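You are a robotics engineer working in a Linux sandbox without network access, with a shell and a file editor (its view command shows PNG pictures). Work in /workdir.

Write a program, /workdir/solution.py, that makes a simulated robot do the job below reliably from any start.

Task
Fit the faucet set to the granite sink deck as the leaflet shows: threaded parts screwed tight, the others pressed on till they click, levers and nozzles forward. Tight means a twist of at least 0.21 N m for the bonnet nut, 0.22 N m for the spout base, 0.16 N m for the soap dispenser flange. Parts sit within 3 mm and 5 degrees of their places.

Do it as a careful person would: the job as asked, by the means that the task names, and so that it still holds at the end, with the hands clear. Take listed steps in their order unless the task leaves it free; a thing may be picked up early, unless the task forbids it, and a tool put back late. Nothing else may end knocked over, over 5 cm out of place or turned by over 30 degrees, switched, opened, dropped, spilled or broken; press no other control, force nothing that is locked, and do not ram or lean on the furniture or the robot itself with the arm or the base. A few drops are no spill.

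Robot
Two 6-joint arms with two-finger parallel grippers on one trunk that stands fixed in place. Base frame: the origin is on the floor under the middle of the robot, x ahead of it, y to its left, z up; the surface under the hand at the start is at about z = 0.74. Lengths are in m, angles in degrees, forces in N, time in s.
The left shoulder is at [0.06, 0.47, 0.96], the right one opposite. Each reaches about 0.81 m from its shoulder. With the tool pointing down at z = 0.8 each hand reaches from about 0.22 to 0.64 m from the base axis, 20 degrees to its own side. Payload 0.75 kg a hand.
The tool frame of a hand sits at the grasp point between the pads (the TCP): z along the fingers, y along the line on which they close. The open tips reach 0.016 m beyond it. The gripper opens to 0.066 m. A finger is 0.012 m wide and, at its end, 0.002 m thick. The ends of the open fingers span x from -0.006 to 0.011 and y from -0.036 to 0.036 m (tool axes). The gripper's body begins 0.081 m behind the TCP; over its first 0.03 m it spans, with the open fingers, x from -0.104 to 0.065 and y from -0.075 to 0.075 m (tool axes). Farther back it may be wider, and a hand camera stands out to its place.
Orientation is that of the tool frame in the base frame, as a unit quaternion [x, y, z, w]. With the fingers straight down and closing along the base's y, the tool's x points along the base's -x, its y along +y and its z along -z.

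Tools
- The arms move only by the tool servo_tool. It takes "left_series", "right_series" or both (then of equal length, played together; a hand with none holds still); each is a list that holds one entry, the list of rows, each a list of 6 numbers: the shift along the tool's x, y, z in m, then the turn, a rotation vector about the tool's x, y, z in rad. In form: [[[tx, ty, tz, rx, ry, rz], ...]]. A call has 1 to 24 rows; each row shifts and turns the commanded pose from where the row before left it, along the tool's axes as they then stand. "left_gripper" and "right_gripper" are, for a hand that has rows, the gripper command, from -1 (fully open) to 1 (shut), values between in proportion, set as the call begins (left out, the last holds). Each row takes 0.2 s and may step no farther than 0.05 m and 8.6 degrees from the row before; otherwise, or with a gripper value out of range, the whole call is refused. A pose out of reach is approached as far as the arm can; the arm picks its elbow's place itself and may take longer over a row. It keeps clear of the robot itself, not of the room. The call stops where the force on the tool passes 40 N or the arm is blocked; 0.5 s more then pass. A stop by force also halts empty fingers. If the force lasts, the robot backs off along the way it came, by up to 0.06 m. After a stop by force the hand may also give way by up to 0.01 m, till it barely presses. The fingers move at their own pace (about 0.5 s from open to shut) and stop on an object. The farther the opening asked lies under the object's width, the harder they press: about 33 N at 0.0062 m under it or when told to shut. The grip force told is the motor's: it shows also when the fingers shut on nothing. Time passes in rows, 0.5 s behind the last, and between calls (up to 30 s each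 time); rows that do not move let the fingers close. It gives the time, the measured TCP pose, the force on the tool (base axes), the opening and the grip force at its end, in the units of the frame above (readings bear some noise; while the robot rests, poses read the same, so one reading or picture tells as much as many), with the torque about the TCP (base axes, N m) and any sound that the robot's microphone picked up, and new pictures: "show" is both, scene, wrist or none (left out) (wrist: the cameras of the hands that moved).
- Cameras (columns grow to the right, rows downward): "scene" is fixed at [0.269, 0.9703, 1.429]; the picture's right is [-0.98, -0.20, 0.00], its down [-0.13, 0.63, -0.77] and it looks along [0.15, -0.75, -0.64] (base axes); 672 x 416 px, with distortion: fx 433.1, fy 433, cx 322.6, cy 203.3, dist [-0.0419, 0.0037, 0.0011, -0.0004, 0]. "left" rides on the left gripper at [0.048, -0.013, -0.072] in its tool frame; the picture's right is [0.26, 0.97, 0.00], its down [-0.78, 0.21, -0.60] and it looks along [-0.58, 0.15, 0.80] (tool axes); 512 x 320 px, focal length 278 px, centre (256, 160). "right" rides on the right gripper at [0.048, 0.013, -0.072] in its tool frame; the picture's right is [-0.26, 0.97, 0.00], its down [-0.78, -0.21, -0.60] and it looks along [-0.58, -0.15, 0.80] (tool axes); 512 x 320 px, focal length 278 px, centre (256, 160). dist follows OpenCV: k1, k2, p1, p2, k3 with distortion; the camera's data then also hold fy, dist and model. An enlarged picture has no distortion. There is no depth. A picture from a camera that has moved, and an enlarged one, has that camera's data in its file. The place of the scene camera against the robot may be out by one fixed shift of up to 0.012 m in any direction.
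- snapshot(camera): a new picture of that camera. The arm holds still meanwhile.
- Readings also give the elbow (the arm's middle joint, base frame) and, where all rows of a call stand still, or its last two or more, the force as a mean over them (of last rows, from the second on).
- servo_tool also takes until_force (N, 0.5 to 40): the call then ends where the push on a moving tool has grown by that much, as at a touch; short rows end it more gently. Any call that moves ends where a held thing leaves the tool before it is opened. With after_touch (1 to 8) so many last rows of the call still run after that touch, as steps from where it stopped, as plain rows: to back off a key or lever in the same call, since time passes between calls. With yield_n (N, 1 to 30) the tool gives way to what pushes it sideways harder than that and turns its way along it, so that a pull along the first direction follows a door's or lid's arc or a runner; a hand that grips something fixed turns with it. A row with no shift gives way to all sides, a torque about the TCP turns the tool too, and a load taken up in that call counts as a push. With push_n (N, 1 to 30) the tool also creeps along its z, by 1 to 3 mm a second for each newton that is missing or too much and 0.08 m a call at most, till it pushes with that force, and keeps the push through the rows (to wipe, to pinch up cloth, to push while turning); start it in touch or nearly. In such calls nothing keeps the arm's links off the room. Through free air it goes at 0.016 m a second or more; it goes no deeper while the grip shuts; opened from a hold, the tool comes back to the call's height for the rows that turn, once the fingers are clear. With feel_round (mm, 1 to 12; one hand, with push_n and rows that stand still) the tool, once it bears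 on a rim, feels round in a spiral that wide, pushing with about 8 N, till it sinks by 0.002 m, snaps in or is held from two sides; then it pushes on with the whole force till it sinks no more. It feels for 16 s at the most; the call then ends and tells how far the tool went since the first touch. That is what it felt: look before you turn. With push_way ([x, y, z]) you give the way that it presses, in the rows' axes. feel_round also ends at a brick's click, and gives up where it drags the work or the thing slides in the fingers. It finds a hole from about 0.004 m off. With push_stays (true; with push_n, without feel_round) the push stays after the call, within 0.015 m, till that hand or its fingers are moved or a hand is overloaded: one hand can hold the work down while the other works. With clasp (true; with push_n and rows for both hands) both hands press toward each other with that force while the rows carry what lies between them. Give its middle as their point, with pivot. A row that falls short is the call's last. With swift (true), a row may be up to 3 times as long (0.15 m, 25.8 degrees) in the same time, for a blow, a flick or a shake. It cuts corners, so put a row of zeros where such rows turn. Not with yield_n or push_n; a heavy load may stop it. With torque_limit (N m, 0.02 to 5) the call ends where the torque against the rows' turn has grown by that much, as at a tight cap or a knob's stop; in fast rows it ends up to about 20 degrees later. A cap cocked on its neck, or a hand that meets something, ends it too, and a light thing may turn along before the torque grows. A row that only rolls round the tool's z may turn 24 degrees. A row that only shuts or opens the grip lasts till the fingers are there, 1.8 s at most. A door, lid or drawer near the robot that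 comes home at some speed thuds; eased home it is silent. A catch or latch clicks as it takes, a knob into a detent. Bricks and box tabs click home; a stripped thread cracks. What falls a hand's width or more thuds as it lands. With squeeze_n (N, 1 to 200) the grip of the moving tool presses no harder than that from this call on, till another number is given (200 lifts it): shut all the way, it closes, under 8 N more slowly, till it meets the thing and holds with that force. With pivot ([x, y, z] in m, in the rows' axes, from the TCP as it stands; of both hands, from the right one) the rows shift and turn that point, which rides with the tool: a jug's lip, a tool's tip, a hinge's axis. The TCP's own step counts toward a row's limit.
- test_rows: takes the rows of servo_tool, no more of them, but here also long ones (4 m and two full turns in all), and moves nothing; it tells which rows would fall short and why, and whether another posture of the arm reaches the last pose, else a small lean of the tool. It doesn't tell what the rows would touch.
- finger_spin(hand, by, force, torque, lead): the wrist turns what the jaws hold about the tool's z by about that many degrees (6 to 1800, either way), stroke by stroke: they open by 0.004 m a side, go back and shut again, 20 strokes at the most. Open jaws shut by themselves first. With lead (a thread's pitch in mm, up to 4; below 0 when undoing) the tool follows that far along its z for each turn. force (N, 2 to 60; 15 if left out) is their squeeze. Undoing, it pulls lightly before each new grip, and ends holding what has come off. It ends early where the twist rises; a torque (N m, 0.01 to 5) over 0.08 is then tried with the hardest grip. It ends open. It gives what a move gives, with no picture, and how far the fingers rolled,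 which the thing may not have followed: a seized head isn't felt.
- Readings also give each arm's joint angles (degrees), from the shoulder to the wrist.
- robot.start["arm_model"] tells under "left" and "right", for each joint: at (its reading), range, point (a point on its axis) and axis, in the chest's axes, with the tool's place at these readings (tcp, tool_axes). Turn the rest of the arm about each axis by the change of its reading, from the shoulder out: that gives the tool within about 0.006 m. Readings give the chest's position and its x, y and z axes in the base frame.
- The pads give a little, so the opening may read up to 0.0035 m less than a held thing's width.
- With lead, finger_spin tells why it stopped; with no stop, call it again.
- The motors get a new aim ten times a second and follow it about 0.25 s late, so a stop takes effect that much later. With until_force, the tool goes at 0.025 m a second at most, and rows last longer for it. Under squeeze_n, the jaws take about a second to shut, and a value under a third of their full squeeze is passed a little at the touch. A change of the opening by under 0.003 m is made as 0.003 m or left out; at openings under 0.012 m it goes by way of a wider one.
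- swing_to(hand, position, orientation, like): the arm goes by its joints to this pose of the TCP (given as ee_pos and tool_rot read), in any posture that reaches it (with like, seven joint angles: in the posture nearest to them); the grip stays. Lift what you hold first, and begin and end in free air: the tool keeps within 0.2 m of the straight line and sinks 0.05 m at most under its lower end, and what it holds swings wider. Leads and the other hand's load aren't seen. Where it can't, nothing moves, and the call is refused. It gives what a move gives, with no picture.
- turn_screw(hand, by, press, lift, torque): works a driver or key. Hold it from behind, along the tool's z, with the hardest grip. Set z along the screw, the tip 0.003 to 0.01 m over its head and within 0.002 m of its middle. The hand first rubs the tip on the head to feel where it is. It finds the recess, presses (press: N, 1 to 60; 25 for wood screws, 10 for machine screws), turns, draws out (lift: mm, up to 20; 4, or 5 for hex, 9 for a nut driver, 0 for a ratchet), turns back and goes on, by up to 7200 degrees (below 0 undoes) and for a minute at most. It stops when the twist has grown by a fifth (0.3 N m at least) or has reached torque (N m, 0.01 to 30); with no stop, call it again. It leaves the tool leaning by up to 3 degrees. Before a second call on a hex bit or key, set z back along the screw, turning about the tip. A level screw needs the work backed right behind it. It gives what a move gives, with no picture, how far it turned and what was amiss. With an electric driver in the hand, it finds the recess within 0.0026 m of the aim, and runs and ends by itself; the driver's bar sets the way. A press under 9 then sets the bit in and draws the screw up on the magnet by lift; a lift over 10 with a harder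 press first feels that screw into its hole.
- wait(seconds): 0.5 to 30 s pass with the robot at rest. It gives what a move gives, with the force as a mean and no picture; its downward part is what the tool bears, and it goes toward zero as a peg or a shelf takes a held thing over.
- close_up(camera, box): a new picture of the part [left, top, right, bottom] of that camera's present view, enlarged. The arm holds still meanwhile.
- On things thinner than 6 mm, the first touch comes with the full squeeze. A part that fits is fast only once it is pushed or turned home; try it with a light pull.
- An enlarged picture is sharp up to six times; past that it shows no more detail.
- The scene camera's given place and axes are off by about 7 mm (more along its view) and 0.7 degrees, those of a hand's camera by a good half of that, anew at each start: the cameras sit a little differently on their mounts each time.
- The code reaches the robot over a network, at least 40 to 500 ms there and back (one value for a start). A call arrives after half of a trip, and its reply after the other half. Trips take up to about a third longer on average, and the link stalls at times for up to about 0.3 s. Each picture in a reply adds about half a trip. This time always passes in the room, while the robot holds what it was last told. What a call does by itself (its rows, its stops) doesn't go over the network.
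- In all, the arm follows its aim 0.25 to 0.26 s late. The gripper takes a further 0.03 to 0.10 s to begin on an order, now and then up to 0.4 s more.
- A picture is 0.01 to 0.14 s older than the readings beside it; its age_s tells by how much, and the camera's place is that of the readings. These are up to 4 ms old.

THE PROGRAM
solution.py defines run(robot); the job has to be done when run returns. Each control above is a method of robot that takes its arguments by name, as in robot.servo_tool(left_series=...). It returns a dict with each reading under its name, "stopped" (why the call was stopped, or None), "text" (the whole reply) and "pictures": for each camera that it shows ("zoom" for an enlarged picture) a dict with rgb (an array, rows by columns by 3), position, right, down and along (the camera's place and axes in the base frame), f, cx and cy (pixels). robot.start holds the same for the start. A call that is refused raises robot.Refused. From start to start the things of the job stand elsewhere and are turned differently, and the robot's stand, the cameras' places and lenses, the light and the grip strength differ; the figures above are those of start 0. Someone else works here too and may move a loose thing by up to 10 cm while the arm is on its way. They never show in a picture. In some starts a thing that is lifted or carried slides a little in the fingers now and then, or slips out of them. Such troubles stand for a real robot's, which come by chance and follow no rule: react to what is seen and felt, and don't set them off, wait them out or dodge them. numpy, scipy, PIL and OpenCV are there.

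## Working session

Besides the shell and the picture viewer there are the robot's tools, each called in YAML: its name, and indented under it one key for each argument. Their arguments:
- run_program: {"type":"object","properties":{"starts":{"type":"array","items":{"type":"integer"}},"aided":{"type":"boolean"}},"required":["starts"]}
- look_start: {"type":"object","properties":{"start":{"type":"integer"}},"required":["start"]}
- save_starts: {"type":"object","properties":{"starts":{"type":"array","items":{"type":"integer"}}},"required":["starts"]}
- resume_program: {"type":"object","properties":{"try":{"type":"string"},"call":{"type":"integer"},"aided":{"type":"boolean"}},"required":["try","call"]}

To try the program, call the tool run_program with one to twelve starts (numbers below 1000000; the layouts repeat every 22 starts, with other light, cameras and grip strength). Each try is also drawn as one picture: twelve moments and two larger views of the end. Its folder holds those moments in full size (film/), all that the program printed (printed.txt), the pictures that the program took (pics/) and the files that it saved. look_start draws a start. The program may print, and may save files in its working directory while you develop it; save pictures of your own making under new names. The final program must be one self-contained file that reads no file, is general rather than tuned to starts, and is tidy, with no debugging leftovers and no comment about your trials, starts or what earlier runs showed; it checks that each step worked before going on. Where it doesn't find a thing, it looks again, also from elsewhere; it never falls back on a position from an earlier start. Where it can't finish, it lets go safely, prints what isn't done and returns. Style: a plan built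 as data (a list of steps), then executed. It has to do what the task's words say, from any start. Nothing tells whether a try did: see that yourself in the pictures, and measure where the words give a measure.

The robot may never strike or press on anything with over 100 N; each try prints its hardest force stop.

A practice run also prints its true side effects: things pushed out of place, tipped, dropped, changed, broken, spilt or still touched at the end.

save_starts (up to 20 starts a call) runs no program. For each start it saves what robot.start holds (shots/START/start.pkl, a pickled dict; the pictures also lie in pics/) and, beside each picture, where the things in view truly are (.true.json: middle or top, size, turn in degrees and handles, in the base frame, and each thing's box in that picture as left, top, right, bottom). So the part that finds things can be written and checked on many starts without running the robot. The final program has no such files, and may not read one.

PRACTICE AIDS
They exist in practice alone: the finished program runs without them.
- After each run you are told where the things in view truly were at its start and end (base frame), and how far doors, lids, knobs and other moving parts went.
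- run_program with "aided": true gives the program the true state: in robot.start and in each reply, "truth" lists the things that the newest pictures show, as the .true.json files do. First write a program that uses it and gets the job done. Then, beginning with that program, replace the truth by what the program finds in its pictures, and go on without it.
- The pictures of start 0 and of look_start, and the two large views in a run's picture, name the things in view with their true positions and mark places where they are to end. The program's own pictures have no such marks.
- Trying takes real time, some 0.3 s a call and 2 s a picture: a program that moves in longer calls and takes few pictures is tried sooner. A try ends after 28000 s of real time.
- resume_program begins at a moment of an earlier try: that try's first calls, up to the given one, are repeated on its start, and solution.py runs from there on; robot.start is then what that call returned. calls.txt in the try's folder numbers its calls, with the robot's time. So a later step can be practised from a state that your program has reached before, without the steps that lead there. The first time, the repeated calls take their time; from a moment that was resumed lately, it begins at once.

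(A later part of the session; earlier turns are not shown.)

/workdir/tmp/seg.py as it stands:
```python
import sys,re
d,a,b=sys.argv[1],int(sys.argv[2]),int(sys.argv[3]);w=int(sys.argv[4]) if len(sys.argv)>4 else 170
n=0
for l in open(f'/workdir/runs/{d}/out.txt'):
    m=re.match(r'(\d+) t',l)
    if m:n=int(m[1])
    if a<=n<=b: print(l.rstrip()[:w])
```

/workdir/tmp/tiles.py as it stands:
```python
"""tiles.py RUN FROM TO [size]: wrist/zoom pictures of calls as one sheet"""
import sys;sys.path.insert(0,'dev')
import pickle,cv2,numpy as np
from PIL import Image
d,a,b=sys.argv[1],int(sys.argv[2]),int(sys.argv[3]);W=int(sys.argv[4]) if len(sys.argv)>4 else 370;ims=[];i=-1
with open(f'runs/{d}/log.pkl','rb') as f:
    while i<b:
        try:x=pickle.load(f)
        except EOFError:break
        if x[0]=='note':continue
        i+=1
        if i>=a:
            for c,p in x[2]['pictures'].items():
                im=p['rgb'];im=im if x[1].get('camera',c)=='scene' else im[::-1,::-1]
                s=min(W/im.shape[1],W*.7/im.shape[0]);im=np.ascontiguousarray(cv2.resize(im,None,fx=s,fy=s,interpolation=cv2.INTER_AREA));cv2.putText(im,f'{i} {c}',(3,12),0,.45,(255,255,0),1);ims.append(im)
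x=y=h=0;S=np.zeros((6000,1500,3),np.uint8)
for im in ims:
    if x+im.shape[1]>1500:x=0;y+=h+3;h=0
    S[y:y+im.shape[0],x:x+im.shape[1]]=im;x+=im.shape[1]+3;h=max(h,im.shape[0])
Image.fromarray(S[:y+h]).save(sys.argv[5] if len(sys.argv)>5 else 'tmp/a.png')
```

```bash
cd /workdir && python3 tmp/seg.py 043_start83 948 1095 190 | cut -c1-190 | head -150
```

```text
949 t2108 r n24  at [221.9 -549.1 1120.0] err [1.9 0.9 -0.0] [-0.3 -0.4 0.1] F[5 -2 4] T[-0.11 -0.15 -0.04] gap 65.6
950 t2112 l n12  at [445.3 530.7 1006.4] err [0.8 0.7 -1.5] [0.0 -0.0 -0.1] F[-7 -2 -1] T[0.00 0.24 -0.08] gap 65.9
   fit spout 3.5 score 0.47 moved [0.4 -1.2 -0.5] turned [-0.3 -0.1 0.8] -> [553.1 405.7 750.7]
  grab #950 l cost 3 grip spout 72/12 tilt 35 at [496 406 849]
951 t2115 l n15  at [552.0 435.3 882.8] err [0.7 -0.9 1.2] [-0.0 -0.0 0.1] F[2 1 3] T[-0.03 0.20 -0.15] gap 37.8
952 t2117 l n7  at [551.8 416.3 855.8] err [1.1 -0.3 2.0] [-0.0 0.0 0.0] F[2 1 3] T[-0.03 0.21 -0.13] gap 37.8
953 t2119 l n4  at [550.0 410.9 845.1] err [-0.4 0.0 -0.6] [-0.1 -0.1 0.1] F[3 1 3] T[-0.07 0.18 -0.15] gap 37.8
954 t2120 l n4  at [549.6 407.9 840.2] err [-0.7 0.4 -0.5] [-0.1 -0.0 0.1] F[3 1 3] T[-0.04 0.22 -0.17] gap 37.8
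955 t2122 l n2  at [549.6 407.8 840.0] err [-0.7 0.3 -0.7] [-0.2 -0.1 0.1] F[2 1 4] T[0.07 0.20 -0.15] gap 19.2
956 t2124 l n9  at [549.5 406.6 887.2] err [-0.8 -0.8 -1.6] [-0.3 -0.4 0.0] F[-0 -0 -8] T[0.03 -0.35 0.16] gap 19.2
   fit spout 1.2 score 0.66 moved [-1.3 -0.2 -1.2] turned [0.2 -0.1 -0.2] -> [49.0 -0.7 73.1]
   fit spout 3.5 score 0.68 moved [-1.8 -0.1 -1.8] turned [0.2 0.5 -0.4] -> [49.5 -0.8 71.8]
   fit spout 1 score 0.64 moved [-0.5 -0.4 -1.6] turned [0.5 -0.1 0.6] -> [49.0 -0.6 73.0]
957 t2128 l n12  at [547.5 326.1 955.3] err [4.3 128.1 -6.6] [-0.4 -0.9 -0.3] F[-0 0 -9] T[0.07 -0.33 0.12] gap 19.2
958 t2133 l n24  at [543.4 198.2 964.1] err [0.3 0.2 2.2] [-0.4 -0.3 -0.2] F[-11 4 -4] T[0.13 0.03 -0.14] gap 19.2
   fit spout 1.2 score 0.68 moved [0.6 0.1 -0.2] turned [-0.3 0.5 0.3] -> [50.1 0.1 72.0]
   fit spout 3.5 score 0.61 moved [0.9 0.0 -0.7] turned [-0.2 0.5 0.4] -> [50.1 0.0 71.7]
   fit spout 1 score 0.60 moved [0.5 0.2 0.0] turned [-0.4 0.3 0.1] -> [49.9 0.1 72.4]
   fit deck+ 2 score 0.52 moved [-0.8 -1.3 0.1] turned [-0.0 -0.1 0.2] -> [0.5 -3.9 -0.4]
960 t2140 l n19  at [505.0 108.1 965.8] err [0.3 -0.7 4.1] [-0.4 -0.3 0.0] F[-10 6 -4] T[0.02 0.06 -0.18] gap 19.2
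961 t2143 r n14  at [341.5 -359.5 1058.8] err [1.5 0.5 -1.2] [-0.1 -0.3 0.1] F[0 -0 4] T[-0.06 0.19 0.11] gap 65.6
962 t2144 l n1  at [505.8 107.8 966.4] err [1.1 -1.0 4.7] [-0.5 -0.5 0.0] F[-7 4 -4] T[0.01 0.04 -0.12] gap 19.2
   fit deck+ 2 score 0.66 moved [-0.1 0.7 0.2] turned [-0.0 -0.0 0.0] -> [0.1 0.7 0.1]
963 t2146 r n1  at [341.2 -359.2 1058.3] err [1.2 0.8 -1.7] [-0.1 -0.2 0.1] F[-0 -1 3] T[-0.07 0.18 0.08] gap 65.6
   fit deck+ 2 score 0.44 moved [-0.8 0.7 1.3] turned [0.0 0.0 -0.0] -> [-0.9 1.4 1.3]
   fit spout 1.5 score 0.48 moved [-0.5 0.1 2.7] turned [0.3 1.5 0.6] -> [51.2 0.5 73.3]
  sighted #964 [1.7 -0.6 -1.0] turn [1.5 -0.4 -0.7] rivals 0 0
965 t2151 r n14  at [221.6 -549.6 1118.0] err [1.6 0.4 -2.0] [-0.2 -0.1 -0.0] F[1 0 -5] T[-0.06 -0.21 0.02] gap 65.6
966 t2152 l n3  at [505.1 111.0 963.7] err [0.6 -0.2 2.3] [-0.3 -0.6 -0.2] F[13 -6 -3] T[0.13 0.03 -0.16] gap 19.2
967 t2153 l n4  at [504.5 111.6 958.1] err [-0.1 0.4 4.7] [-0.7 -0.6 -0.2] F[2 -1 0] T[0.14 0.01 -0.15] gap 19.2
968 t2155 l n4  at [505.4 111.1 948.8] err [0.8 -0.0 1.4] [-0.7 -0.6 -0.1] F[2 -1 0] T[0.13 0.02 -0.12] gap 19.2
969 t2156 l n3  at [504.3 112.1 944.5] err [-0.3 1.0 -1.3] [-0.4 -0.5 -0.1] F[1 -0 0] T[-0.02 0.02 -0.11] gap 19.2 push 1
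970 t2157 l n4  at [503.9 112.9 936.4] err [-0.7 1.8 -5.1] [-0.1 -0.3 0.0] F[2 -1 0] T[0.12 0.06 -0.18] gap 19.2 push 3
971 t2159 l n5  at [504.8 112.1 929.0] err [0.3 0.9 -4.5] [-0.2 -0.4 -0.1] F[2 -0 0] T[0.11 0.00 -0.17] gap 19.2 push 3
  enter #971 calls 6 [0.3 0.9]
972 t2161 l n5  at [504.4 112.4 920.9] err [-0.4 0.3 -5.0] [-0.1 -0.3 0.1] F[3 -2 1] T[0.07 -0.02 -0.17] gap 19.2 push 5
973 t2162 l n5  at [504.5 111.8 914.9] err [-0.4 -0.3 -3.1] [-0.3 -0.5 -0.3] F[2 -0 5] T[0.19 0.05 -0.14] gap 19.2 push 6
974 t2164 l n5  at [504.9 111.3 914.4] err [0.1 -0.7 2.5] [-0.6 -0.4 0.0] F[3 -1 13] T[0.10 0.14 -0.16] gap 19.2 push 9
975 t2165 l n3  at [504.6 110.3 913.4] err [-0.2 -1.7 2.0] [-0.8 -0.5 0.1] F[4 -3 18] T[-0.10 -0.16 0.12] gap 19.2 push 15 heard: snap
976 t2166 l n3  at [504.4 110.1 913.5] err [-0.4 -1.9 1.1] [-0.8 -0.5 0.1] F[1 -1 1] T[-0.06 -0.19 0.06] gap 19.2
977 t2168 l n2  at [504.4 110.1 913.6] err [-0.4 -1.9 1.2] [-0.8 -0.3 0.3] F[2 -1 -1] T[-0.02 0.06 -0.05] gap 38.4
978 t2170 l n9  at [503.2 143.2 943.7] err [-3.6 0.9 -8.5] [0.2 0.8 0.2] F[1 -1 -4] T[-0.09 -0.21 0.16] gap 38.4
979 t2172 l n4  at [480.3 188.1 982.4] err [0.7 -0.9 0.2] [-0.1 -0.1 0.1] F[9 -4 -1] T[-0.05 -0.16 0.16] gap 65.9
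   fit deck+ 2 score 0.48 moved [0.4 0.5 0.2] turned [-0.0 -0.0 0.1] -> [0.9 -0.6 -0.0]
   fit spout 0.4 score 0.59 moved [0.1 4.3 -1.8] turned [0.7 -0.3 -6.1] -> [505.5 107.8 823.7]
  check #980 h -1.5 turn -6.1 lean 1
981 t2176 l n5  at [480.2 188.4 1096.6] err [155.3 152.9 22.6] [-96.3 48.2 31.5] F[-10 4 -5] T[-0.01 -0.19 0.13] gap 65.9
982 t2181 l n24  at [324.1 34.4 1075.5] err [-0.8 -1.0 1.5] [0.1 0.1 0.1] F[-3 12 -1] T[0.09 0.00 0.24] gap 65.9
   fit spout 3.5 score 0.49 moved [0.7 -1.6 -0.5] turned [-0.6 -0.1 5.5] -> [506.6 110.4 823.3]
  grab #982 l cost 2 grip spout 72/12 tilt 35 at [452 110 923]
983 t2183 l n6  at [408.9 102.7 1068.3] err [-99.2 -37.3 113.9] [60.5 -23.3 -21.9] F[10 -15 5] T[0.15 0.14 0.12] gap 38.1
984 t2189 l n24  at [508.3 139.7 956.1] err [0.1 -0.3 1.7] [0.2 -0.2 -0.1] F[3 -1 3] T[0.17 0.16 -0.13] gap 38.1
985 t2191 l n7  at [506.0 119.7 927.4] err [-0.7 -1.0 0.9] [0.3 -0.0 -0.1] F[0 0 2] T[0.09 0.19 -0.14] gap 38.1
986 t2192 l n4  at [505.7 116.4 918.1] err [-0.6 1.5 -0.2] [0.4 0.2 -0.2] F[-2 2 2] T[0.10 0.16 -0.15] gap 38.1
987 t2194 l n4  at [505.5 111.8 913.4] err [-0.5 0.3 -0.1] [0.2 -0.0 -0.1] F[-2 2 2] T[0.09 0.17 -0.18] gap 38.1
988 t2195 l n2  at [504.8 111.6 913.0] err [-1.3 0.1 -0.5] [0.2 0.1 -0.3] F[-8 6 4] T[0.17 -0.32 0.15] gap 19.2
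989 t2196 l n3  at [504.6 111.4 913.0] err [-1.5 -0.1 -3.4] [0.2 0.1 -0.3] F[6 -2 -5] T[0.15 -0.16 0.03] gap 19.2 push -4
990 t2198 l n3  at [504.5 111.4 913.1] err [-1.5 -0.1 -3.3] [0.3 0.1 -0.3] F[-1 1 -14] T[-0.19 -0.19 0.12] gap 19.2 push -8
991 t2199 l n3  at [504.3 111.4 913.2] err [-1.8 -0.1 -3.2] [0.3 0.1 -0.4] F[-4 2 -21] T[-0.13 -0.24 0.24] gap 19.2 push -12
992 t2200 l n3  at [504.2 111.3 913.2] err [-1.8 -0.2 -3.2] [0.4 0.0 -0.4] F[-2 2 -23] T[-0.01 -0.27 0.10] gap 19.2 push -16
993 t2201 l n3  at [504.4 111.2 914.6] err [-1.7 -0.3 -1.8] [0.2 0.1 -0.4] F[-9 6 -25] T[0.12 -0.30 0.08] gap 19.5 push -20
994 t2202 l n3  at [504.4 110.7 916.5] err [-1.6 -0.8 0.0] [0.2 0.3 -0.5] F[-12 8 -26] T[0.11 -0.38 0.10] gap 19.5 push -24
995 t2204 l n3  at [504.5 110.5 916.8] err [-1.5 -1.0 0.3] [0.2 0.3 -0.5] F[-5 7 -25] T[0.28 -0.23 -0.09] gap 19.5 push -28
996 t2205 l n3  at [504.9 109.6 918.4] err [-1.1 -1.9 1.9] [-0.5 0.5 -0.3] F[-7 9 -26] T[0.29 -0.31 -0.02] gap 19.5 push -32
997 t2206 l n3  at [505.7 108.7 920.5] err [-0.3 -2.8 4.0] [-1.1 0.7 0.1] F[-6 8 -26] T[0.26 -0.23 -0.04] gap 19.5 push -36
998 t2209 l n9  at [505.5 112.3 937.0] err [-0.5 0.7 -27.4] [1.9 1.3 -0.7] F[1 -3 -27] T[-0.16 -0.59 0.15] gap 19.5
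   fit spout 1.2 score 0.19 moved [-0.6 -0.1 1.5] turned [-0.8 -1.1 0.4] -> [47.7 1.4 76.2]
   fit spout 3.5 score 0.20 moved [3.4 0.1 -3.5] turned [-0.5 -13.9 0.6] -> [32.2 1.4 82.6]
   fit spout 1 score 0.21 moved [8.5 -0.2 -5.3] turned [5.8 -0.1 9.6] -> [49.3 1.0 74.6]
  TROUBLE #998 Failed('the spout lies badly in the fingers') < fit finish mount lift measure_hold measure_hold
1000 t2211 l n5  at [505.5 113.0 937.4] err [-0.7 1.5 -5.5] [0.3 0.7 0.3] F[-7 1 -6] T[-0.21 -0.44 0.21] gap 19.5 stopped in row 3 (left hand): the force on the tool passed its limit at 40 N
  FREE TROUBLE #1000 Lost('the arm was stopped on its way') < free_hand set_down travel
1002 t2213 l n8  at [501.4 115.3 937.5] err [-4.8 3.8 -5.5] [0.5 1.0 0.1] F[-9 6 -1] T[-0.05 -0.01 0.01] gap 19.5 stopped in row 3 (left hand): the force on the tool passed its limit at 40 N
  FREE TROUBLE #1002 Lost('the arm was stopped on its way') < free_hand set_down travel
1004 t2216 l n7  at [495.6 117.8 937.8] err [-10.6 6.4 -5.2] [0.7 1.3 -0.3] F[-8 5 -1] T[0.10 -0.06 0.03] gap 19.5 stopped in row 3 (left hand): the force on the tool passed its limit at 40 
  FREE TROUBLE #1004 Lost('the arm was stopped on its way') < free_hand set_down travel
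1006 t2218 l n7  at [489.9 120.9 937.8] err [-16.3 9.5 -5.1] [1.0 1.8 -0.5] F[-14 7 -5] T[-0.06 -0.45 0.23] gap 19.5 stopped in row 3 (left hand): the force on the tool passed its limit at 4
  FREE TROUBLE #1006 Lost('the arm was stopped on its way') < free_hand set_down travel
1008 t2221 l n7  at [483.6 124.1 938.3] err [-22.6 12.7 -4.7] [1.4 2.0 -1.0] F[-12 6 -1] T[0.02 -0.42 0.26] gap 19.5 stopped in row 3 (left hand): the force on the tool passed its limit at 4
  FREE TROUBLE #1008 Lost('the arm was stopped on its way') < free_hand set_down travel
1010 t2224 l n7  at [495.3 94.6 961.6] err [-10.9 -16.9 18.6] [-2.2 0.9 -0.0] F[-15 3 6] T[0.19 0.89 0.00] gap 21.1 heard: pop
1011 t2226 l n4  at [498.0 94.7 947.2] err [-8.2 -16.7 19.2] [-2.4 -0.1 -0.0] F[-0 -6 11] T[0.11 0.58 -0.02] gap 20.2
1012 t2227 l n4  at [504.5 106.8 946.0] err [-1.7 -4.7 -0.1] [-0.9 -0.6 -0.1] F[5 -2 2] T[0.15 0.19 -0.13] gap 0.0 stopped in row 2 (left hand): the held thing left the tool; the commanded p
1013 t2228 l n2  at [504.5 106.9 945.9] err [0.0 0.1 -0.1] [0.0 0.0 0.0] F[-0 0 0] T[-0.10 -0.09 0.09] gap 38.1
1015 t2232 l n11  at [507.4 144.7 997.8] err [0.3 0.1 -1.0] [-0.0 -0.0 -0.2] F[-1 0 -5] T[-0.14 -0.17 0.11] gap 38.1
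1016 t2236 l n15  at [331.3 559.4 1001.5] err [0.5 -3.1 0.4] [-0.1 0.1 -0.1] F[7 0 1] T[-0.06 -0.21 -0.03] gap 65.9
1017 t2239 l n10  at [563.4 589.4 995.6] err [-0.5 -0.3 0.1] [-0.0 0.2 -0.0] F[-9 -1 -2] T[-0.05 0.15 0.15] gap 65.9
1018 t2242 l n14  at [628.2 235.0 999.7] err [-1.1 -1.6 0.4] [-0.0 0.1 -0.1] F[-10 5 -2] T[0.14 0.15 0.16] gap 65.9
1019 t2245 l n7  at [598.6 360.1 998.4] err [1.4 -0.5 -1.0] [-0.2 0.0 0.1] F[10 -3 1] T[0.13 0.21 0.05] gap 65.9
1020 t2247 l n7  at [601.9 510.9 997.4] err [0.8 -1.4 -0.3] [0.1 0.2 0.0] F[10 -0 0] T[-0.01 0.24 0.07] gap 65.9
1021 t2251 l n15  at [382.4 245.8 1032.1] err [-0.1 -1.2 2.0] [0.1 0.1 0.1] F[4 -6 -1] T[-0.16 0.09 -0.14] gap 65.9
1022 t2252 l n3  at [378.6 291.7 1019.3] err [121.7 -85.8 14.5] [64.6 -12.7 -131.4] F[5 -7 -1] T[-0.12 -0.04 -0.17] gap 65.9
1023 t2257 l n24  at [257.7 377.5 1004.8] err [0.8 0.1 0.0] [0.0 0.1 0.1] F[6 -2 1] T[-0.02 -0.13 0.00] gap 65.9
1024 t2260 l n10  at [404.8 536.2 1001.5] err [-1.9 1.7 0.8] [-0.0 0.1 0.1] F[-9 -3 -3] T[0.04 -0.22 0.05] gap 65.9
1025 t2264 l n17  at [325.3 143.0 1003.2] err [0.8 1.0 0.8] [-0.3 0.2 0.1] F[2 -2 3] T[0.11 0.18 -0.05] gap 65.9
1026 t2270 l n22  at [441.4 13.5 1004.1] err [0.6 3.6 1.6] [-0.2 -0.2 0.1] F[3 -2 4] T[0.18 0.20 -0.06] gap 65.9
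1027 t2271 l n3  at [430.1 25.6 1052.1] err [210.1 -524.4 -67.9] [-16.7 8.1 55.8] F[-1 2 -5] T[-0.14 -0.18 0.02] gap 65.9
1028 t2276 l n24  at [222.6 552.6 1120.7] err [2.6 2.6 0.7] [0.0 0.1 0.1] F[5 2 4] T[0.10 -0.24 -0.01] gap 65.9
1029 t2281 r n19  at [519.5 -351.9 995.7] err [3.1 -0.1 -3.7] [-0.1 0.1 -0.1] F[-10 -5 -2] T[0.01 0.08 -0.05] gap 65.6
1030 t2284 r n10  at [304.6 -228.5 1012.4] err [3.9 0.2 -1.9] [-0.2 0.0 -0.2] F[6 8 -0] T[0.12 -0.10 0.10] gap 65.6
1031 t2288 r n15  at [329.0 -9.7 1002.1] err [2.0 -1.8 -3.9] [-0.5 -0.2 -0.2] F[-3 -10 -1] T[-0.10 0.08 -0.16] gap 65.6
1032 t2290 r n9  at [524.3 -72.5 1032.9] err [2.6 -0.2 -1.8] [-0.2 -0.1 0.3] F[7 9 -0] T[-0.08 0.05 -0.16] gap 65.6
1033 t2293 r n9  at [593.6 -219.2 999.6] err [1.4 0.1 -2.2] [-0.0 -0.1 0.1] F[-12 -7 -4] T[0.07 -0.17 0.04] gap 65.6
1034 t2295 r n8  at [617.3 -113.7 995.2] err [2.7 0.6 -1.2] [0.3 -0.3 -0.1] F[2 1 3] T[-0.11 0.17 -0.08] gap 65.6
1035 t2299 r n14  at [360.4 -352.2 1006.1] err [-0.2 1.8 -3.6] [0.0 -0.1 -0.1] F[5 3 1] T[0.00 0.02 -0.05] gap 65.6
1036 t2302 r n12  at [395.8 -337.7 995.7] err [-47.3 -107.8 -6.7] [-21.0 -36.5 121.7] F[-5 -3 -3] T[0.07 -0.15 0.12] gap 65.6
1037 t2307 r n24  at [445.1 -229.6 999.8] err [1.9 0.3 -2.6] [-0.1 -0.1 0.2] F[-8 -2 -2] T[-0.05 0.00 0.02] gap 65.6
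1038 t2310 r n10  at [334.5 -13.8 998.0] err [1.1 0.2 -4.5] [-0.1 -0.1 -0.1] F[-9 -10 -3] T[0.04 0.00 0.00] gap 65.6
1039 t2314 r n15  at [620.2 -329.0 999.2] err [2.0 0.4 -3.2] [-0.2 -0.2 0.0] F[-16 -1 -4] T[-0.05 -0.16 -0.11] gap 65.6
1040 t2317 r n11  at [483.9 -47.7 997.6] err [2.2 0.1 -1.7] [0.0 -0.4 0.2] F[14 9 3] T[-0.06 0.18 0.09] gap 65.6
1041 t2320 r n14  at [600.1 -405.2 997.8] err [2.1 0.4 -2.3] [-0.0 -0.1 0.1] F[10 1 1] T[0.05 0.22 0.06] gap 65.6
1042 t2326 r n21  at [378.0 -437.5 1028.8] err [0.8 0.0 -2.2] [-0.3 -0.2 -0.1] F[8 -2 -1] T[-0.15 -0.08 -0.16] gap 65.6
FIND #1042 23 missing ['spout'] 68 s
1043 t2357 r n5  at [431.5 -449.5 1018.2] err [1.4 -1.3 -3.2] [0.2 -0.0 -0.0] F[-8 2 -1] T[0.08 0.09 0.07] gap 65.6
1044 t2359 r n7  at [327.6 -436.6 1032.1] err [1.6 -1.6 -2.3] [0.1 -0.1 0.2] F[6 -3 0] T[0.05 0.11 0.14] gap 65.6
1045 t2364 r n18  at [592.7 -83.9 992.5] err [0.7 1.5 -2.4] [-0.2 -0.1 -0.0] F[-12 -7 -2] T[-0.01 0.13 0.17] gap 65.6
1046 t2367 r n12  at [617.5 -393.4 999.8] err [2.3 -1.3 -1.8] [-0.3 -0.3 -0.1] F[11 1 1] T[0.06 0.08 -0.01] gap 65.6
1047 t2371 r n15  at [342.0 -60.0 999.6] err [2.2 -1.3 -2.6] [-0.1 -0.0 0.0] F[7 7 0] T[0.00 0.00 -0.01] gap 65.6
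1048 t2374 r n12  at [337.2 -351.0 998.0] err [4.2 1.9 -2.4] [-0.1 -0.4 -0.3] F[6 1 2] T[0.01 0.12 0.03] gap 65.6
1049 t2379 r n22  at [320.9 -54.0 998.0] err [2.5 -1.4 -3.5] [-0.0 0.0 -0.2] F[-8 -9 -3] T[0.10 -0.18 -0.10] gap 65.6
1050 t2383 r n14  at [429.5 16.3 1002.6] err [3.8 -1.9 -2.1] [-0.2 -0.3 -0.1] F[-9 -12 -4] T[0.01 0.05 0.04] gap 65.6
1051 t2387 r n16  at [431.5 -122.2 1057.6] err [91.2 187.0 29.7] [107.5 11.7 -106.6] F[7 9 3] T[-0.08 0.16 -0.14] gap 65.6
1052 t2392 r n24  at [342.6 -308.5 1025.8] err [2.3 0.7 -2.1] [0.0 -0.2 0.2] F[4 5 1] T[0.08 0.05 0.05] gap 65.6
1053 t2396 r n14  at [627.3 -466.3 998.1] err [0.2 -1.2 -2.6] [-0.2 -0.0 0.1] F[-11 -1 -3] T[0.00 -0.11 0.03] gap 65.6
1054 t2398 r n8  at [604.5 -305.2 1000.1] err [1.7 -0.7 -1.2] [-0.1 -0.3 0.0] F[11 4 1] T[-0.05 0.18 -0.09] gap 65.6
1055 t2400 r n6  at [631.0 -199.3 994.1] err [1.3 -2.8 -1.5] [-0.1 -0.0 0.1] F[-10 -5 -2] T[-0.14 0.14 -0.01] gap 65.6
1056 t2402 r n7  at [615.6 -222.2 998.6] err [2.4 -3.2 -3.7] [-0.2 -0.1 0.1] F[-14 -8 -4] T[0.10 -0.16 0.10] gap 65.6
1057 t2404 r n3  at [605.0 -292.6 1039.0] err [385.0 257.4 -81.0] [-29.1 11.3 158.2] F[16 6 5] T[0.03 -0.18 0.02] gap 65.6
1058 t2409 r n24  at [222.6 -550.0 1118.6] err [2.6 0.0 -1.4] [-0.3 -0.3 0.1] F[4 -2 3] T[-0.10 -0.15 0.01] gap 65.6
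1059 t2413 l n16  at [356.1 495.5 1000.1] err [0.5 0.1 0.1] [-0.1 0.3 0.2] F[-7 2 -1] T[0.01 0.16 0.12] gap 65.9
1060 t2416 l n9  at [568.4 574.3 996.1] err [-0.3 1.0 0.7] [-0.0 0.3 -0.1] F[-10 -0 -2] T[-0.02 0.19 0.15] gap 65.9
1061 t2420 l n16  at [414.7 276.6 1020.2] err [0.6 -1.1 1.0] [0.4 -0.1 -0.2] F[5 -6 0] T[0.08 0.02 0.18] gap 65.9
1062 t2423 l n10  at [593.6 401.9 997.2] err [0.2 2.6 -0.3] [0.2 0.4 0.1] F[-8 2 -1] T[0.12 0.20 0.07] gap 65.9
1063 t2425 l n9  at [546.9 486.1 973.2] err [136.9 -55.4 -30.5] [23.6 -27.9 -136.5] F[-8 0 -2] T[0.02 -0.21 -0.10] gap 65.9
1064 t2431 l n24  at [409.6 542.0 1004.2] err [-0.4 0.5 0.5] [-0.1 0.1 -0.2] F[-9 -3 -3] T[0.10 -0.23 0.05] gap 65.9
1065 t2434 l n12  at [289.9 288.8 998.5] err [-0.5 0.8 -0.1] [-0.1 -0.2 0.2] F[7 -5 2] T[0.13 0.23 0.02] gap 65.9
1066 t2437 l n14  at [576.2 262.5 1003.6] err [-1.7 2.2 0.6] [0.1 0.0 -0.2] F[-15 3 -4] T[0.03 -0.07 0.03] gap 65.9
1067 t2441 l n16  at [563.6 508.0 998.2] err [-0.2 0.5 -0.0] [-0.2 -0.0 0.2] F[9 2 0] T[-0.11 0.14 -0.13] gap 65.9
FIND #1067 44 missing ['spout'] 87 s
1068 t2474 l n8  at [598.3 544.6 1001.8] err [-0.4 1.7 -0.1] [-0.1 -0.3 0.1] F[-10 -1 -3] T[-0.01 -0.22 0.02] gap 65.9
1069 t2476 l n6  at [652.4 555.6 996.1] err [-0.5 0.3 0.5] [0.1 0.1 0.2] F[-11 -3 -2] T[0.06 0.10 -0.04] gap 65.9
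1070 t2477 l n3  at [651.1 477.7 1010.9] err [332.9 445.8 11.0] [-11.1 0.9 85.9] F[11 0 2] T[0.12 -0.22 0.06] gap 65.9
1071 t2483 l n24  at [317.5 32.7 1000.6] err [-0.7 0.7 0.7] [0.0 -0.0 -0.2] F[1 -1 3] T[0.25 0.11 -0.05] gap 65.9
1072 t2488 l n21  at [410.0 444.1 1023.8] err [1.3 3.0 0.3] [0.2 -0.2 0.1] F[1 -0 3] T[0.13 -0.01 0.07] gap 65.9
1073 t2490 l n10  at [347.6 608.9 1026.5] err [-1.4 -0.9 1.6] [-0.1 -0.2 0.1] F[-4 -6 -2] T[0.13 -0.09 0.19] gap 65.9
1074 t2495 l n20  at [349.8 533.9 994.9] err [-1.4 0.8 -1.1] [0.1 0.5 0.2] F[-0 0 -4] T[-0.06 0.14 0.03] gap 65.9
1075 t2498 l n12  at [342.6 365.6 1000.5] err [-0.9 0.5 -0.1] [0.0 0.3 -0.1] F[-6 4 -2] T[-0.14 -0.19 -0.03] gap 65.9
1076 t2502 l n13  at [531.0 617.8 1000.4] err [-1.1 0.7 0.1] [-0.1 0.3 0.0] F[-9 -1 -1] T[-0.07 0.25 0.14] gap 65.9
1077 t2505 l n12  at [647.0 319.6 997.3] err [-1.7 -1.1 0.3] [-0.1 -0.3 0.1] F[-10 3 -1] T[0.09 0.22 0.08] gap 65.9
1078 t2506 l n2  at [628.0 363.1 1019.5] err [408.0 -186.9 -100.5] [40.1 -4.2 -154.6] F[12 -2 1] T[-0.03 -0.30 -0.09] gap 65.9
```

View /workdir/runs/043_start44/film.png

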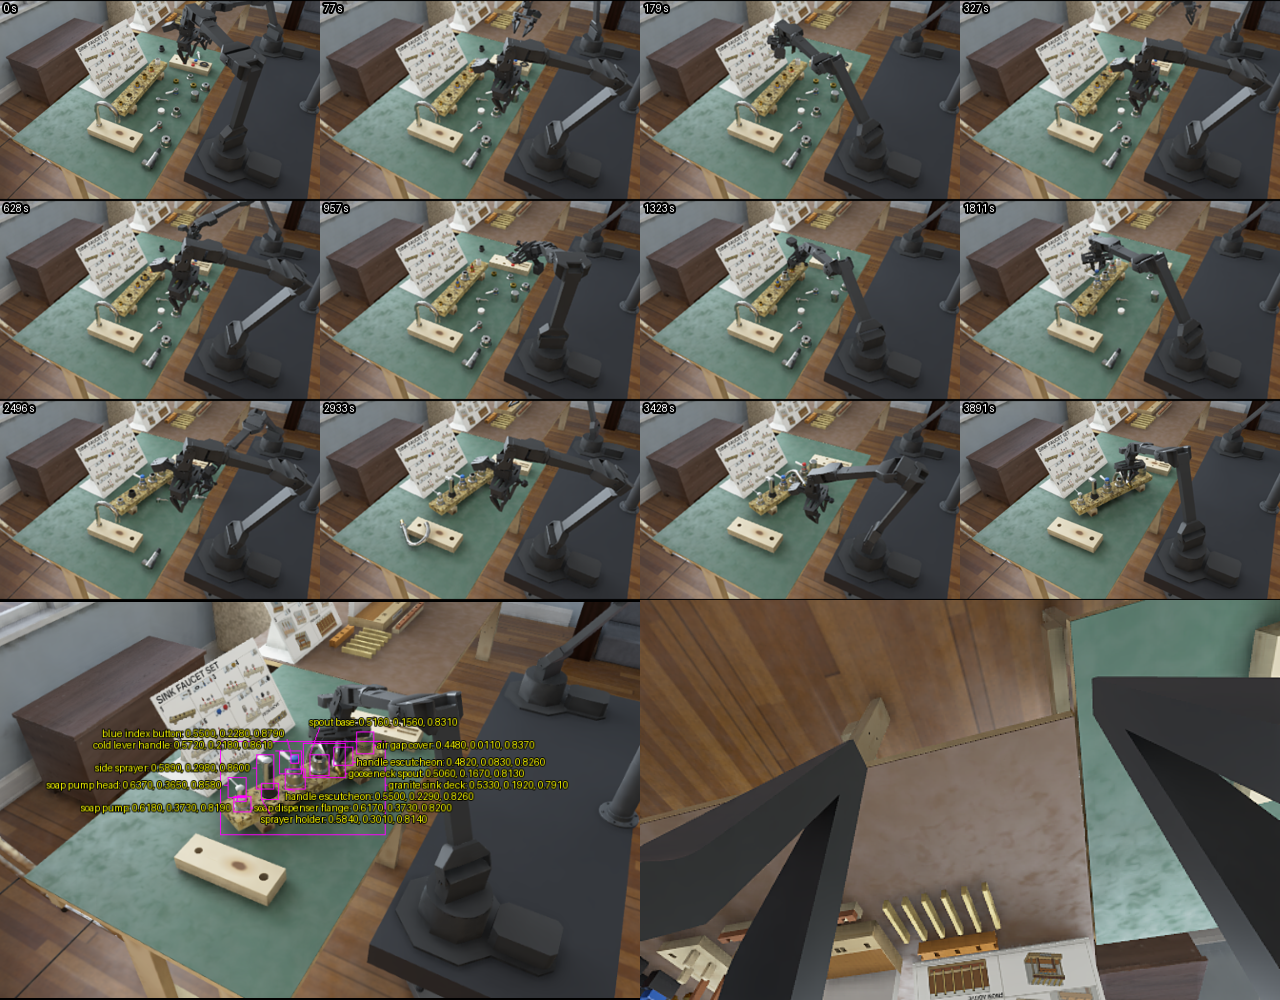

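```bash
cd /workdir && python3 tmp/seg.py 043_start44 1189 1262 175 | grep -v "gap 6[56]\.[0-9]$" | head -70
```

```text
   fit deck+ 2 score 0.52 moved [-0.0 0.2 0.1] turned [-0.0 0.0 0.0] -> [0.0 -0.2 0.2]
   fit sprayer 0.4 score 0.40 moved [0.3 -0.3 0.3] turned [0.2 0.1 -0.9] -> [596.6 302.0 805.4]
  check #1189 h 0.3 turn -1.0 lean 0
SNAP 19_1189 1189
STEP 19 spout #1189 t2737
   fit spout 3.5 score 0.61 moved [0.2 1.2 -1.9] turned [0.5 -0.5 -0.3] -> [635.3 532.9 747.6]
  grab #1190 l cost 5 grip spout 72/12 tilt 40 at [578 530 846]
1191 t2748 l n11  at [558.3 432.4 1001.8] err [-74.6 -66.1 126.2] [15.5 78.6 -73.5] F[-10 4 -1] T[0.00 -0.11 -0.16] gap 38.1
1192 t2753 l n24  at [632.3 497.5 872.7] err [-0.7 -1.1 -2.9] [0.2 0.2 0.3] F[-2 0 2] T[0.08 0.09 0.06] gap 38.1
1193 t2755 l n7  at [630.4 520.2 841.8] err [-2.4 -0.2 -7.8] [-0.0 0.7 0.2] F[6 -1 1] T[0.00 0.18 0.17] gap 38.1
1194 t2757 l n4  at [631.7 526.7 842.7] err [-1.0 -0.2 0.7] [-0.0 0.4 0.4] F[-3 -0 1] T[0.01 0.16 0.19] gap 38.1
1195 t2758 l n4  at [633.8 530.4 841.5] err [1.1 -0.4 4.1] [-0.1 -0.1 0.3] F[-0 -0 2] T[-0.01 0.17 0.12] gap 38.1
1196 t2759 l n2  at [633.4 530.7 840.0] err [0.7 -0.1 2.6] [-0.1 0.2 0.2] F[-10 1 3] T[-0.12 -0.13 -0.11] gap 19.2
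1197 t2762 l n9  at [635.7 530.8 889.2] err [3.0 0.0 3.8] [0.1 0.0 0.4] F[2 -0 -7] T[-0.12 -0.30 -0.10] gap 19.2
   fit spout 1.2 score 0.62 moved [-0.9 -0.1 -1.2] turned [-0.3 0.4 0.2] -> [57.6 0.5 70.7]
   fit spout 3.5 score 0.63 moved [-1.0 -0.1 -1.5] turned [-0.1 0.7 0.2] -> [57.9 0.3 69.9]
   fit spout 1 score 0.63 moved [-3.3 -0.3 0.9] turned [1.9 0.1 2.9] -> [57.4 0.7 71.1]
1198 t2767 l n22  at [740.4 359.6 988.2] err [141.5 112.4 24.9] [-1.4 -0.8 87.4] F[20 -3 -1] T[-0.03 0.26 -0.01] gap 19.2
1199 t2773 l n24  at [602.5 245.2 966.7] err [3.5 -2.0 3.4] [-0.5 -0.3 0.4] F[-15 3 -6] T[0.02 0.03 0.11] gap 19.2
   fit spout 1.2 score 0.60 moved [0.4 -0.3 -0.1] turned [0.2 0.5 -0.3] -> [58.3 -0.5 69.8]
   fit spout 3.5 score 0.64 moved [0.4 -0.2 -0.4] turned [0.1 1.2 -0.7] -> [58.8 -0.7 68.9]
   fit spout 1 score 0.67 moved [-2.8 -0.7 2.3] turned [3.0 0.1 3.3] -> [58.0 -0.3 70.1]
   fit deck+ 2 score 0.46 moved [1.0 -1.6 0.1] turned [-0.0 -0.0 0.2] -> [2.1 -3.1 -0.4]
1201 t2776 l n10  at [590.8 252.8 942.1] err [26.9 107.3 -21.1] [1.0 5.1 0.5] F[-16 4 -5] T[0.05 0.05 0.07] gap 19.5 stopped in row 4 (left hand): the force on the tool passed
  TROUBLE #1201 Lost('the arm was stopped on its way') < fit mount insert hover reach travel
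1203 t2777 l n1  at [591.1 252.1 941.8] err [0.2 -0.7 -0.3] [0.0 0.1 0.0] F[-17 4 -4] T[0.00 0.04 0.13] gap 19.2
1205 t2780 l n2  at [568.5 261.0 940.3] err [-64.0 -270.1 71.7] [12.7 -0.5 166.2] F[-12 2 -4] T[-0.07 -0.01 0.15] gap 19.2 stopped in row 2 (left hand): the force on the tool 
  FREE TROUBLE #1205 Lost('the arm was stopped on its way') < free_hand set_down travel
1207 t2783 l n3  at [547.4 270.9 930.2] err [-85.1 -260.3 61.6] [22.1 -0.4 165.9] F[-7 2 -5] T[-0.05 0.35 -0.13] gap 19.2 stopped in row 3 (left hand): the force on the tool p
  FREE TROUBLE #1207 Lost('the arm was stopped on its way') < free_hand set_down travel
1209 t2787 l n6  at [492.2 291.9 1068.9] err [-140.3 -239.2 200.4] [22.8 0.1 166.0] F[1 -1 -7] T[0.06 -0.03 0.16] gap 19.2
1210 t2792 l n24  at [697.7 408.8 1011.0] err [65.2 -122.4 142.5] [-4.3 7.9 -94.8] F[-11 2 -5] T[-0.19 -0.11 0.00] gap 19.2
1211 t2798 l n24  at [633.1 531.5 872.8] err [0.6 0.3 4.3] [0.3 -0.7 -0.0] F[-15 2 -3] T[0.02 -0.31 -0.17] gap 19.2
1212 t2799 l n4  at [635.4 531.9 868.2] err [2.9 0.7 14.6] [1.2 -1.4 -0.4] F[10 -4 12] T[-0.05 0.33 0.18] gap 19.2
1213 t2801 l n4  at [633.4 530.8 875.2] err [0.9 -0.4 8.0] [0.4 -0.8 0.2] F[-2 0 -6] T[0.06 -0.36 -0.15] gap 19.2
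1214 t2802 l n2  at [633.9 531.5 879.7] err [1.4 0.3 12.5] [0.7 -1.1 0.1] F[7 -1 -4] T[0.01 0.20 0.13] gap 39.0
1215 t2805 l n9  at [633.3 499.2 904.7] err [0.3 0.7 -0.2] [-0.2 -0.2 -0.0] F[-15 3 -0] T[-0.06 -0.16 -0.14] gap 39.0
FIND #1244 26 missing [] 53 s
  MOVED spout [584 549 753] by 95 lean 92
SNAP 19_1244 1244
STEP 19 spout #1244 t2902
   fit spout 3.5 score 0.17 moved [2.5 7.2 0.7] turned [1.3 -0.8 5.9] -> [474.8 532.6 756.4]
  TROUBLE #1247 Lost('the spout is not where it was') < fit mount aim_at sight
```

```bash
cd /workdir && grep -n "STEP 9 \|STEP 10" runs/043_start75/out.txt | head; awk '/STEP 9 /{f=1} f' runs/043_start75/out.txt | grep "check #\|grab #\|enter #\|TROUBLE\|heard" | cut -c1-130 | awk '{ if ($0 ~ /heard/) {print $1, $NF} else print}' | head -60
```

```text
706:STEP 9 hot lever #591 t1221
1393:STEP 9 hot lever #1106 t1980
2045:STEP 9 hot lever #1595 t2737
2686:STEP 9 hot lever #2076 t3478
3333:STEP 9 hot lever #2560 t4220
  grab #594 l cost 9 grip hot lever 20/9.0 tilt 55 at [540 334 757]
  enter #616 calls 6 [-0.3 1.2]
621 s
  check #626 h 0.1 turn 4.6 lean 0
  grab #627 l cost 1 grip hot lever 14/9.0 tilt 25 at [582 184 863]
633 p
  enter #648 calls 6 [-0.7 0.4]
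653 s
  check #658 h 0.2 turn 17.3 lean 0
  grab #659 l cost 1 grip hot lever 14/9.0 tilt 25 at [583 179 863]
665 heard:
  enter #677 calls 6 [-0.2 0.1]
683 s
  check #688 h 0.2 turn 19.3 lean 0
  grab #689 l cost 1 grip hot lever 14/9.0 tilt 25 at [583 178 863]
695 po
  enter #709 calls 6 [-0.5 0.5]
716 heard:
  check #721 h 0.4 turn 19.7 lean 0
  grab #722 l cost 1 grip hot lever 14/9.0 tilt 25 at [583 177 863]
729 po
  enter #741 calls 6 [-0.5 0.4]
747 sna
  check #752 h 0.3 turn 18.1 lean 0
  grab #753 l cost 1 grip hot lever 14/9.0 tilt 25 at [583 178 863]
759 pop
  enter #771 calls 6 [-0.4 0.9]
778 sn
  check #783 h 0.3 turn 19.7 lean 0
  grab #784 l cost 1 grip hot lever 14/9.0 tilt 25 at [583 178 863]
791 heard:
  enter #802 calls 6 [-0.0 -0.2]
809 snap
  check #814 h 0.5 turn 19.8 lean 1
  grab #815 l cost 1 grip hot lever 14/9.0 tilt 25 at [583 178 863]
821 po
  enter #835 calls 6 [-0.4 0.3]
841 sna
  check #846 h 0.2 turn 19.1 lean 0
  grab #847 l cost 1 grip hot lever 14/9.0 tilt 25 at [583 178 863]
854 pop
  enter #867 calls 6 [-0.3 -0.8]
873 sn
  check #878 h 0.3 turn 18.3 lean 0
  grab #879 l cost 1 grip hot lever 14/9.0 tilt 25 at [583 178 863]
885 heard:
  enter #907 calls 6 [-0.4 0.5]
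911 heard:
  check #916 h 0.2 turn 14.8 lean 0
  grab #917 l cost 1 grip hot lever 14/9.0 tilt 25 at [583 180 863]
924 heard:
  enter #936 calls 7 [-0.4 -0.6]
941 snap
  check #946 h 0.2 turn 19.5 lean 0
  grab #947 l cost 1 grip hot lever 14/9.0 tilt 25 at [583 178 863]
953 p
  enter #967 calls 6 [-0.7 -0.3]
974 sna
  check #979 h 0.5 turn 19.8 lean 0
  grab #980 l cost 1 grip hot lever 14/9.0 tilt 25 at [583 178 863]
```

```bash
cd /workdir && for d in runs/04[123]_start*; do echo -n "${d#runs/}: "; awk '/STEP 19 spout/{f=1} f' $d/out.txt | grep "check #\|sighted" | head -3 | sed -E 's/ +/ /g; s/#[0-9]+//; s/rivals.*//' | tr '\n' ';'; echo; done
```

```text
041_start22:  sighted  [0.8 -0.2 -0.6] hold [50.6 -0.5 69.7]; check  h -2.6 turn -3.1 lean 1 | true foot 0 tilt 0;
041_start23: 
041_start26:  sighted  [2.8 0.1 0.2] hold [56.4 2.0 70.9]; check  h -0.6 turn -1.3 lean 0 | true foot 0 tilt 0;
041_start29:  sighted  [-1.0 -0.9 0.5] hold [64.6 -0.8 58.2]; check  h -1.4 turn -2.7 lean 1 | true foot 0 tilt 0;
041_start31: 
041_start34: 
041_start35: 
041_start41: 
042_start20: 
042_start21:  sighted  [-0.9 -1.7 1.1] hold [56.0 0.6 64.8]; check  h -1.2 turn 4.1 lean 1;
042_start25:  sighted  [1.6 -0.5 -0.4] hold [54.7 1.3 65.5]; check  h -0.8 turn 1.8 lean 0;
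042_start30:  sighted  [1.3 0.8 -0.2] hold [50.8 -0.1 70.6]; check  h -1.6 turn 0.1 lean 1;
042_start32:  sighted  [0.9 0.5 -1.5] hold [55.0 0.9 69.2]; check  h -1.1 turn -0.7 lean 0;
042_start33:  sighted  [-1.0 0.2 1.2] hold [52.9 -0.5 72.5]; check  h -1.5 turn 1.6 lean 0;
042_start37:  sighted  [1.9 -1.8 -0.3] hold [55.9 0.6 65.8]; check  h -1.8 turn 3.8 lean 0;
042_start39: 
042_start40:  sighted  [1.0 0.3 -1.0] hold [58.1 1.2 67.0]; check  h -0.9 turn -0.6 lean 1;
042_start53:  sighted  [-3.8 4.2 2.3] hold [68.2 3.3 81.8];
042_start56:  sighted  [-0.3 -1.5 -0.2] hold [66.8 -0.9 58.3]; check  h -1.6 turn 0.9 lean 1;
042_start63:  sighted  [-1.1 0.9 1.2] hold [84.8 -0.5 65.1]; check  h -0.6 turn -0.7 lean 0;
043_start1:  sighted  [-1.6 0.3 2.4] turn [-0.4 0.2 0.4] ; check  h -1.5 turn 9.0 lean 1;
043_start2:  sighted  [0.8 -0.5 -0.4] turn [0.9 0.1 -0.6] ; sighted  [-1.6 3.3 26.2] turn [3.8 1.2 -2.2] ; sighted  [0.9 -1.6 -0.4] turn [0.3 -0.1 -0.2] ;
043_start4: 
043_start42:  sighted  [1.3 -0.5 0.3] turn [0.3 -0.4 -0.9] ; check  h -1.4 turn 0.9 lean 1;
043_start43:  sighted  [0.3 -1.6 -0.8] turn [-0.5 -0.4 -0.6] ; check  h -1.8 turn 0.6 lean 1;
043_start44:  sighted  [-1.3 -2.5 1.9] turn [0.8 -0.5 5.4] ; check  h -1.4 turn 18.9 lean 0;
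043_start46:  sighted  [0.3 -1.7 -1.3] turn [-0.1 0.0 0.7] ; check  h -1.1 turn 1.8 lean 0;
043_start49:  sighted  [0.8 1.5 1.1] turn [0.8 -0.5 -1.3] ; check  h -2.5 turn -1.6 lean 0;
043_start61:  sighted  [-0.8 1.0 -0.0] turn [1.5 -0.1 -0.4] ; check  h -1.4 turn 0.4 lean 1;
043_start75: 
043_start78:  sighted  [-0.1 -1.0 -0.6] turn [-0.2 -0.3 -0.4] ; check  h -2.2 turn -1.6 lean 1;
043_start83:  sighted  [1.7 -0.6 -1.0] turn [1.5 -0.4 -0.7] ; check  h -1.5 turn -6.1 lean 1;
```

```bash
cd /workdir && python3 tmp/seg.py 043_start75 658 688 165; python3 tmp/tiles.py 043_start75 659 688 320 tmp/t75.png
```

```text
659 t1332 l n5  at [561.4 176.8 910.3] err [-0.1 0.4 0.7] [-0.1 -0.0 -0.1] F[-10 7 -1] T[-0.21 -0.10 -0.08] gap 65.9
   fit hot lever 3.5 score 0.52 moved [0.3 0.2 -0.5] turned [0.0 0.0 -0.0] -> [606.6 186.3 846.7]
  grab #659 l cost 1 grip hot lever 14/9.0 tilt 25 at [583 179 863]
660 t1333 l n3  at [590.3 184.2 910.5] err [-1.1 1.0 -0.3] [-0.0 0.1 -0.1] F[-11 7 -1] T[-0.01 -0.16 -0.01] gap 43.0
661 t1335 l n5  at [598.6 184.9 893.4] err [-0.6 0.1 -0.1] [0.0 0.2 -0.1] F[-11 7 -1] T[0.08 0.21 0.08] gap 43.0
662 t1336 l n4  at [603.5 185.5 884.6] err [0.2 -0.2 0.2] [-0.0 0.1 -0.1] F[-11 6 0] T[0.09 0.21 0.06] gap 43.0
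663 t1338 l n4  at [605.8 186.3 879.3] err [-0.0 0.2 0.3] [-0.1 0.1 -0.1] F[-11 6 1] T[0.09 0.20 0.10] gap 43.0
664 t1339 l n2  at [606.1 185.7 879.0] err [0.3 -0.5 -0.0] [-0.1 0.0 -0.1] F[-13 7 1] T[0.00 0.02 0.00] gap 29.1
665 t1340 l n3  at [606.6 186.1 883.3] err [0.8 -0.1 1.3] [-0.3 -0.0 -0.0] F[-5 2 -9] T[-0.09 -0.18 -0.10] gap 29.1 push -4 heard: pop
666 t1341 l n3  at [606.6 185.9 887.8] err [0.8 -0.3 5.8] [-0.1 -0.0 0.1] F[-7 3 -8] T[-0.16 -0.06 -0.03] gap 29.1 push -8
667 t1344 l n9  at [606.2 187.4 926.5] err [0.4 1.2 -3.6] [0.3 0.1 0.0] F[-1 1 -6] T[-0.08 -0.20 -0.06] gap 29.1
   fit hot lever 1.2 score 0.50 moved [-0.0 0.3 0.1] turned [-0.2 -0.1 0.1] -> [12.9 0.4 29.7]
   fit hot lever 3.5 score 0.49 moved [-0.1 0.3 0.2] turned [-0.2 -0.1 0.1] -> [12.9 0.4 29.7]
   fit hot lever 1 score 0.49 moved [-0.1 0.3 0.1] turned [-0.1 -0.1 -0.0] -> [12.9 0.4 29.7]
669 t1346 l n5  at [602.9 155.8 919.5] err [0.3 -0.4 0.2] [0.2 0.1 0.2] F[14 -9 -0] T[0.12 0.16 0.07] gap 29.1
   fit hot lever 1.2 score 0.53 moved [0.3 0.1 -0.4] turned [-0.1 -0.2 0.1] -> [13.1 0.5 29.2]
   fit hot lever 3.5 score 0.53 moved [0.4 0.1 -0.5] turned [-0.2 -0.2 0.2] -> [13.2 0.5 29.1]
   fit hot lever 1 score 0.52 moved [0.3 0.1 -0.4] turned [-0.1 -0.2 0.1] -> [13.1 0.5 29.3]
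   fit deck+ 2 score 0.42 moved [-0.1 0.7 -0.6] turned [-0.1 0.0 -0.1] -> [-0.8 -0.2 0.1]
672 t1349 l n8  at [606.4 186.3 912.9] err [0.8 -0.3 -3.6] [0.5 0.3 -0.3] F[14 -9 -1] T[0.16 0.17 -0.01] gap 29.1
673 t1351 l n4  at [605.2 187.3 904.9] err [-0.5 0.6 -3.5] [0.2 0.2 -0.1] F[0 -1 0] T[-0.15 -0.19 -0.03] gap 29.1
674 t1352 l n4  at [605.2 187.9 902.6] err [-0.4 1.2 0.2] [0.2 0.4 0.2] F[-5 2 0] T[-0.03 0.01 -0.01] gap 29.1
675 t1353 l n3  at [606.0 187.6 900.3] err [0.3 0.9 0.7] [0.2 0.3 0.4] F[2 -0 2] T[0.10 0.24 0.02] gap 29.1 push 1
676 t1354 l n3  at [605.5 187.2 894.6] err [-0.2 0.5 -2.7] [0.3 0.6 0.4] F[-2 1 1] T[-0.07 0.03 0.03] gap 29.1 push 2
677 t1356 l n4  at [605.4 186.8 887.6] err [-0.2 0.1 -4.0] [0.5 0.8 0.3] F[1 -0 2] T[0.06 0.21 0.02] gap 29.1 push 4
  enter #677 calls 6 [-0.2 0.1]
678 t1357 l n1  at [605.5 186.8 887.4] err [-0.2 0.1 -4.2] [0.5 0.8 0.3] F[0 0 2] T[0.05 0.19 0.04] gap 29.1 push 4
   fit hot lever 1.2 score 0.43 moved [0.1 -0.1 0.9] turned [-0.2 -0.7 -0.2] -> [13.0 0.5 29.9]
   fit hot lever 3.5 score 0.43 moved [0.1 -0.1 1.0] turned [-0.2 -0.8 -0.1] -> [12.9 0.5 29.9]
   fit hot lever 1 score 0.46 moved [0.2 -0.1 0.8] turned [-0.2 -0.7 -0.2] -> [13.0 0.5 29.8]
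680 t1359 l n5  at [605.4 186.4 880.5] err [-0.1 -0.4 -3.9] [0.4 0.5 -0.1] F[5 -3 5] T[0.07 0.24 0.02] gap 29.1 push 6
681 t1360 l n5  at [606.6 186.0 879.8] err [1.1 -0.8 2.4] [0.2 -0.0 -0.0] F[5 -3 14] T[0.17 0.28 0.05] gap 29.1 push 8
682 t1361 l n3  at [605.8 186.5 877.7] err [0.3 -0.2 0.9] [0.2 0.1 0.0] F[8 -5 17] T[0.12 0.14 0.02] gap 29.0 push 14
683 t1363 l n3  at [604.4 186.0 871.7] err [-1.0 -0.8 -3.0] [-0.0 0.4 0.4] F[8 -6 18] T[0.23 -0.11 0.17] gap 27.4 push 19 heard: snap
684 t1364 l n3  at [604.4 185.8 871.8] err [-1.0 -1.0 1.0] [0.0 0.3 0.4] F[-5 1 4] T[-0.13 0.15 0.03] gap 27.4
685 t1365 l n2  at [605.0 186.7 871.4] err [-0.4 -0.1 0.6] [0.1 0.4 -0.0] F[0 -1 2] T[0.16 0.18 0.06] gap 43.4
686 t1367 l n7  at [592.3 187.5 907.5] err [1.4 -1.0 4.9] [-0.1 -0.0 0.1] F[11 -7 -1] T[-0.06 -0.21 -0.05] gap 43.4
687 t1369 l n4  at [544.8 178.4 932.7] err [0.1 0.9 0.2] [0.1 0.1 -0.1] F[9 -6 -0] T[-0.09 -0.13 -0.02] gap 65.9
   fit deck+ 2 score 0.34 moved [0.3 -0.5 0.6] turned [-0.1 0.0 0.1] -> [0.0 -2.7 1.3]
   fit hot lever 0.4 score 0.48 moved [1.6 -8.0 0.3] turned [-0.1 0.3 18.7] -> [606.4 186.3 847.1]
  check #688 h 0.2 turn 19.3 lean 0
```

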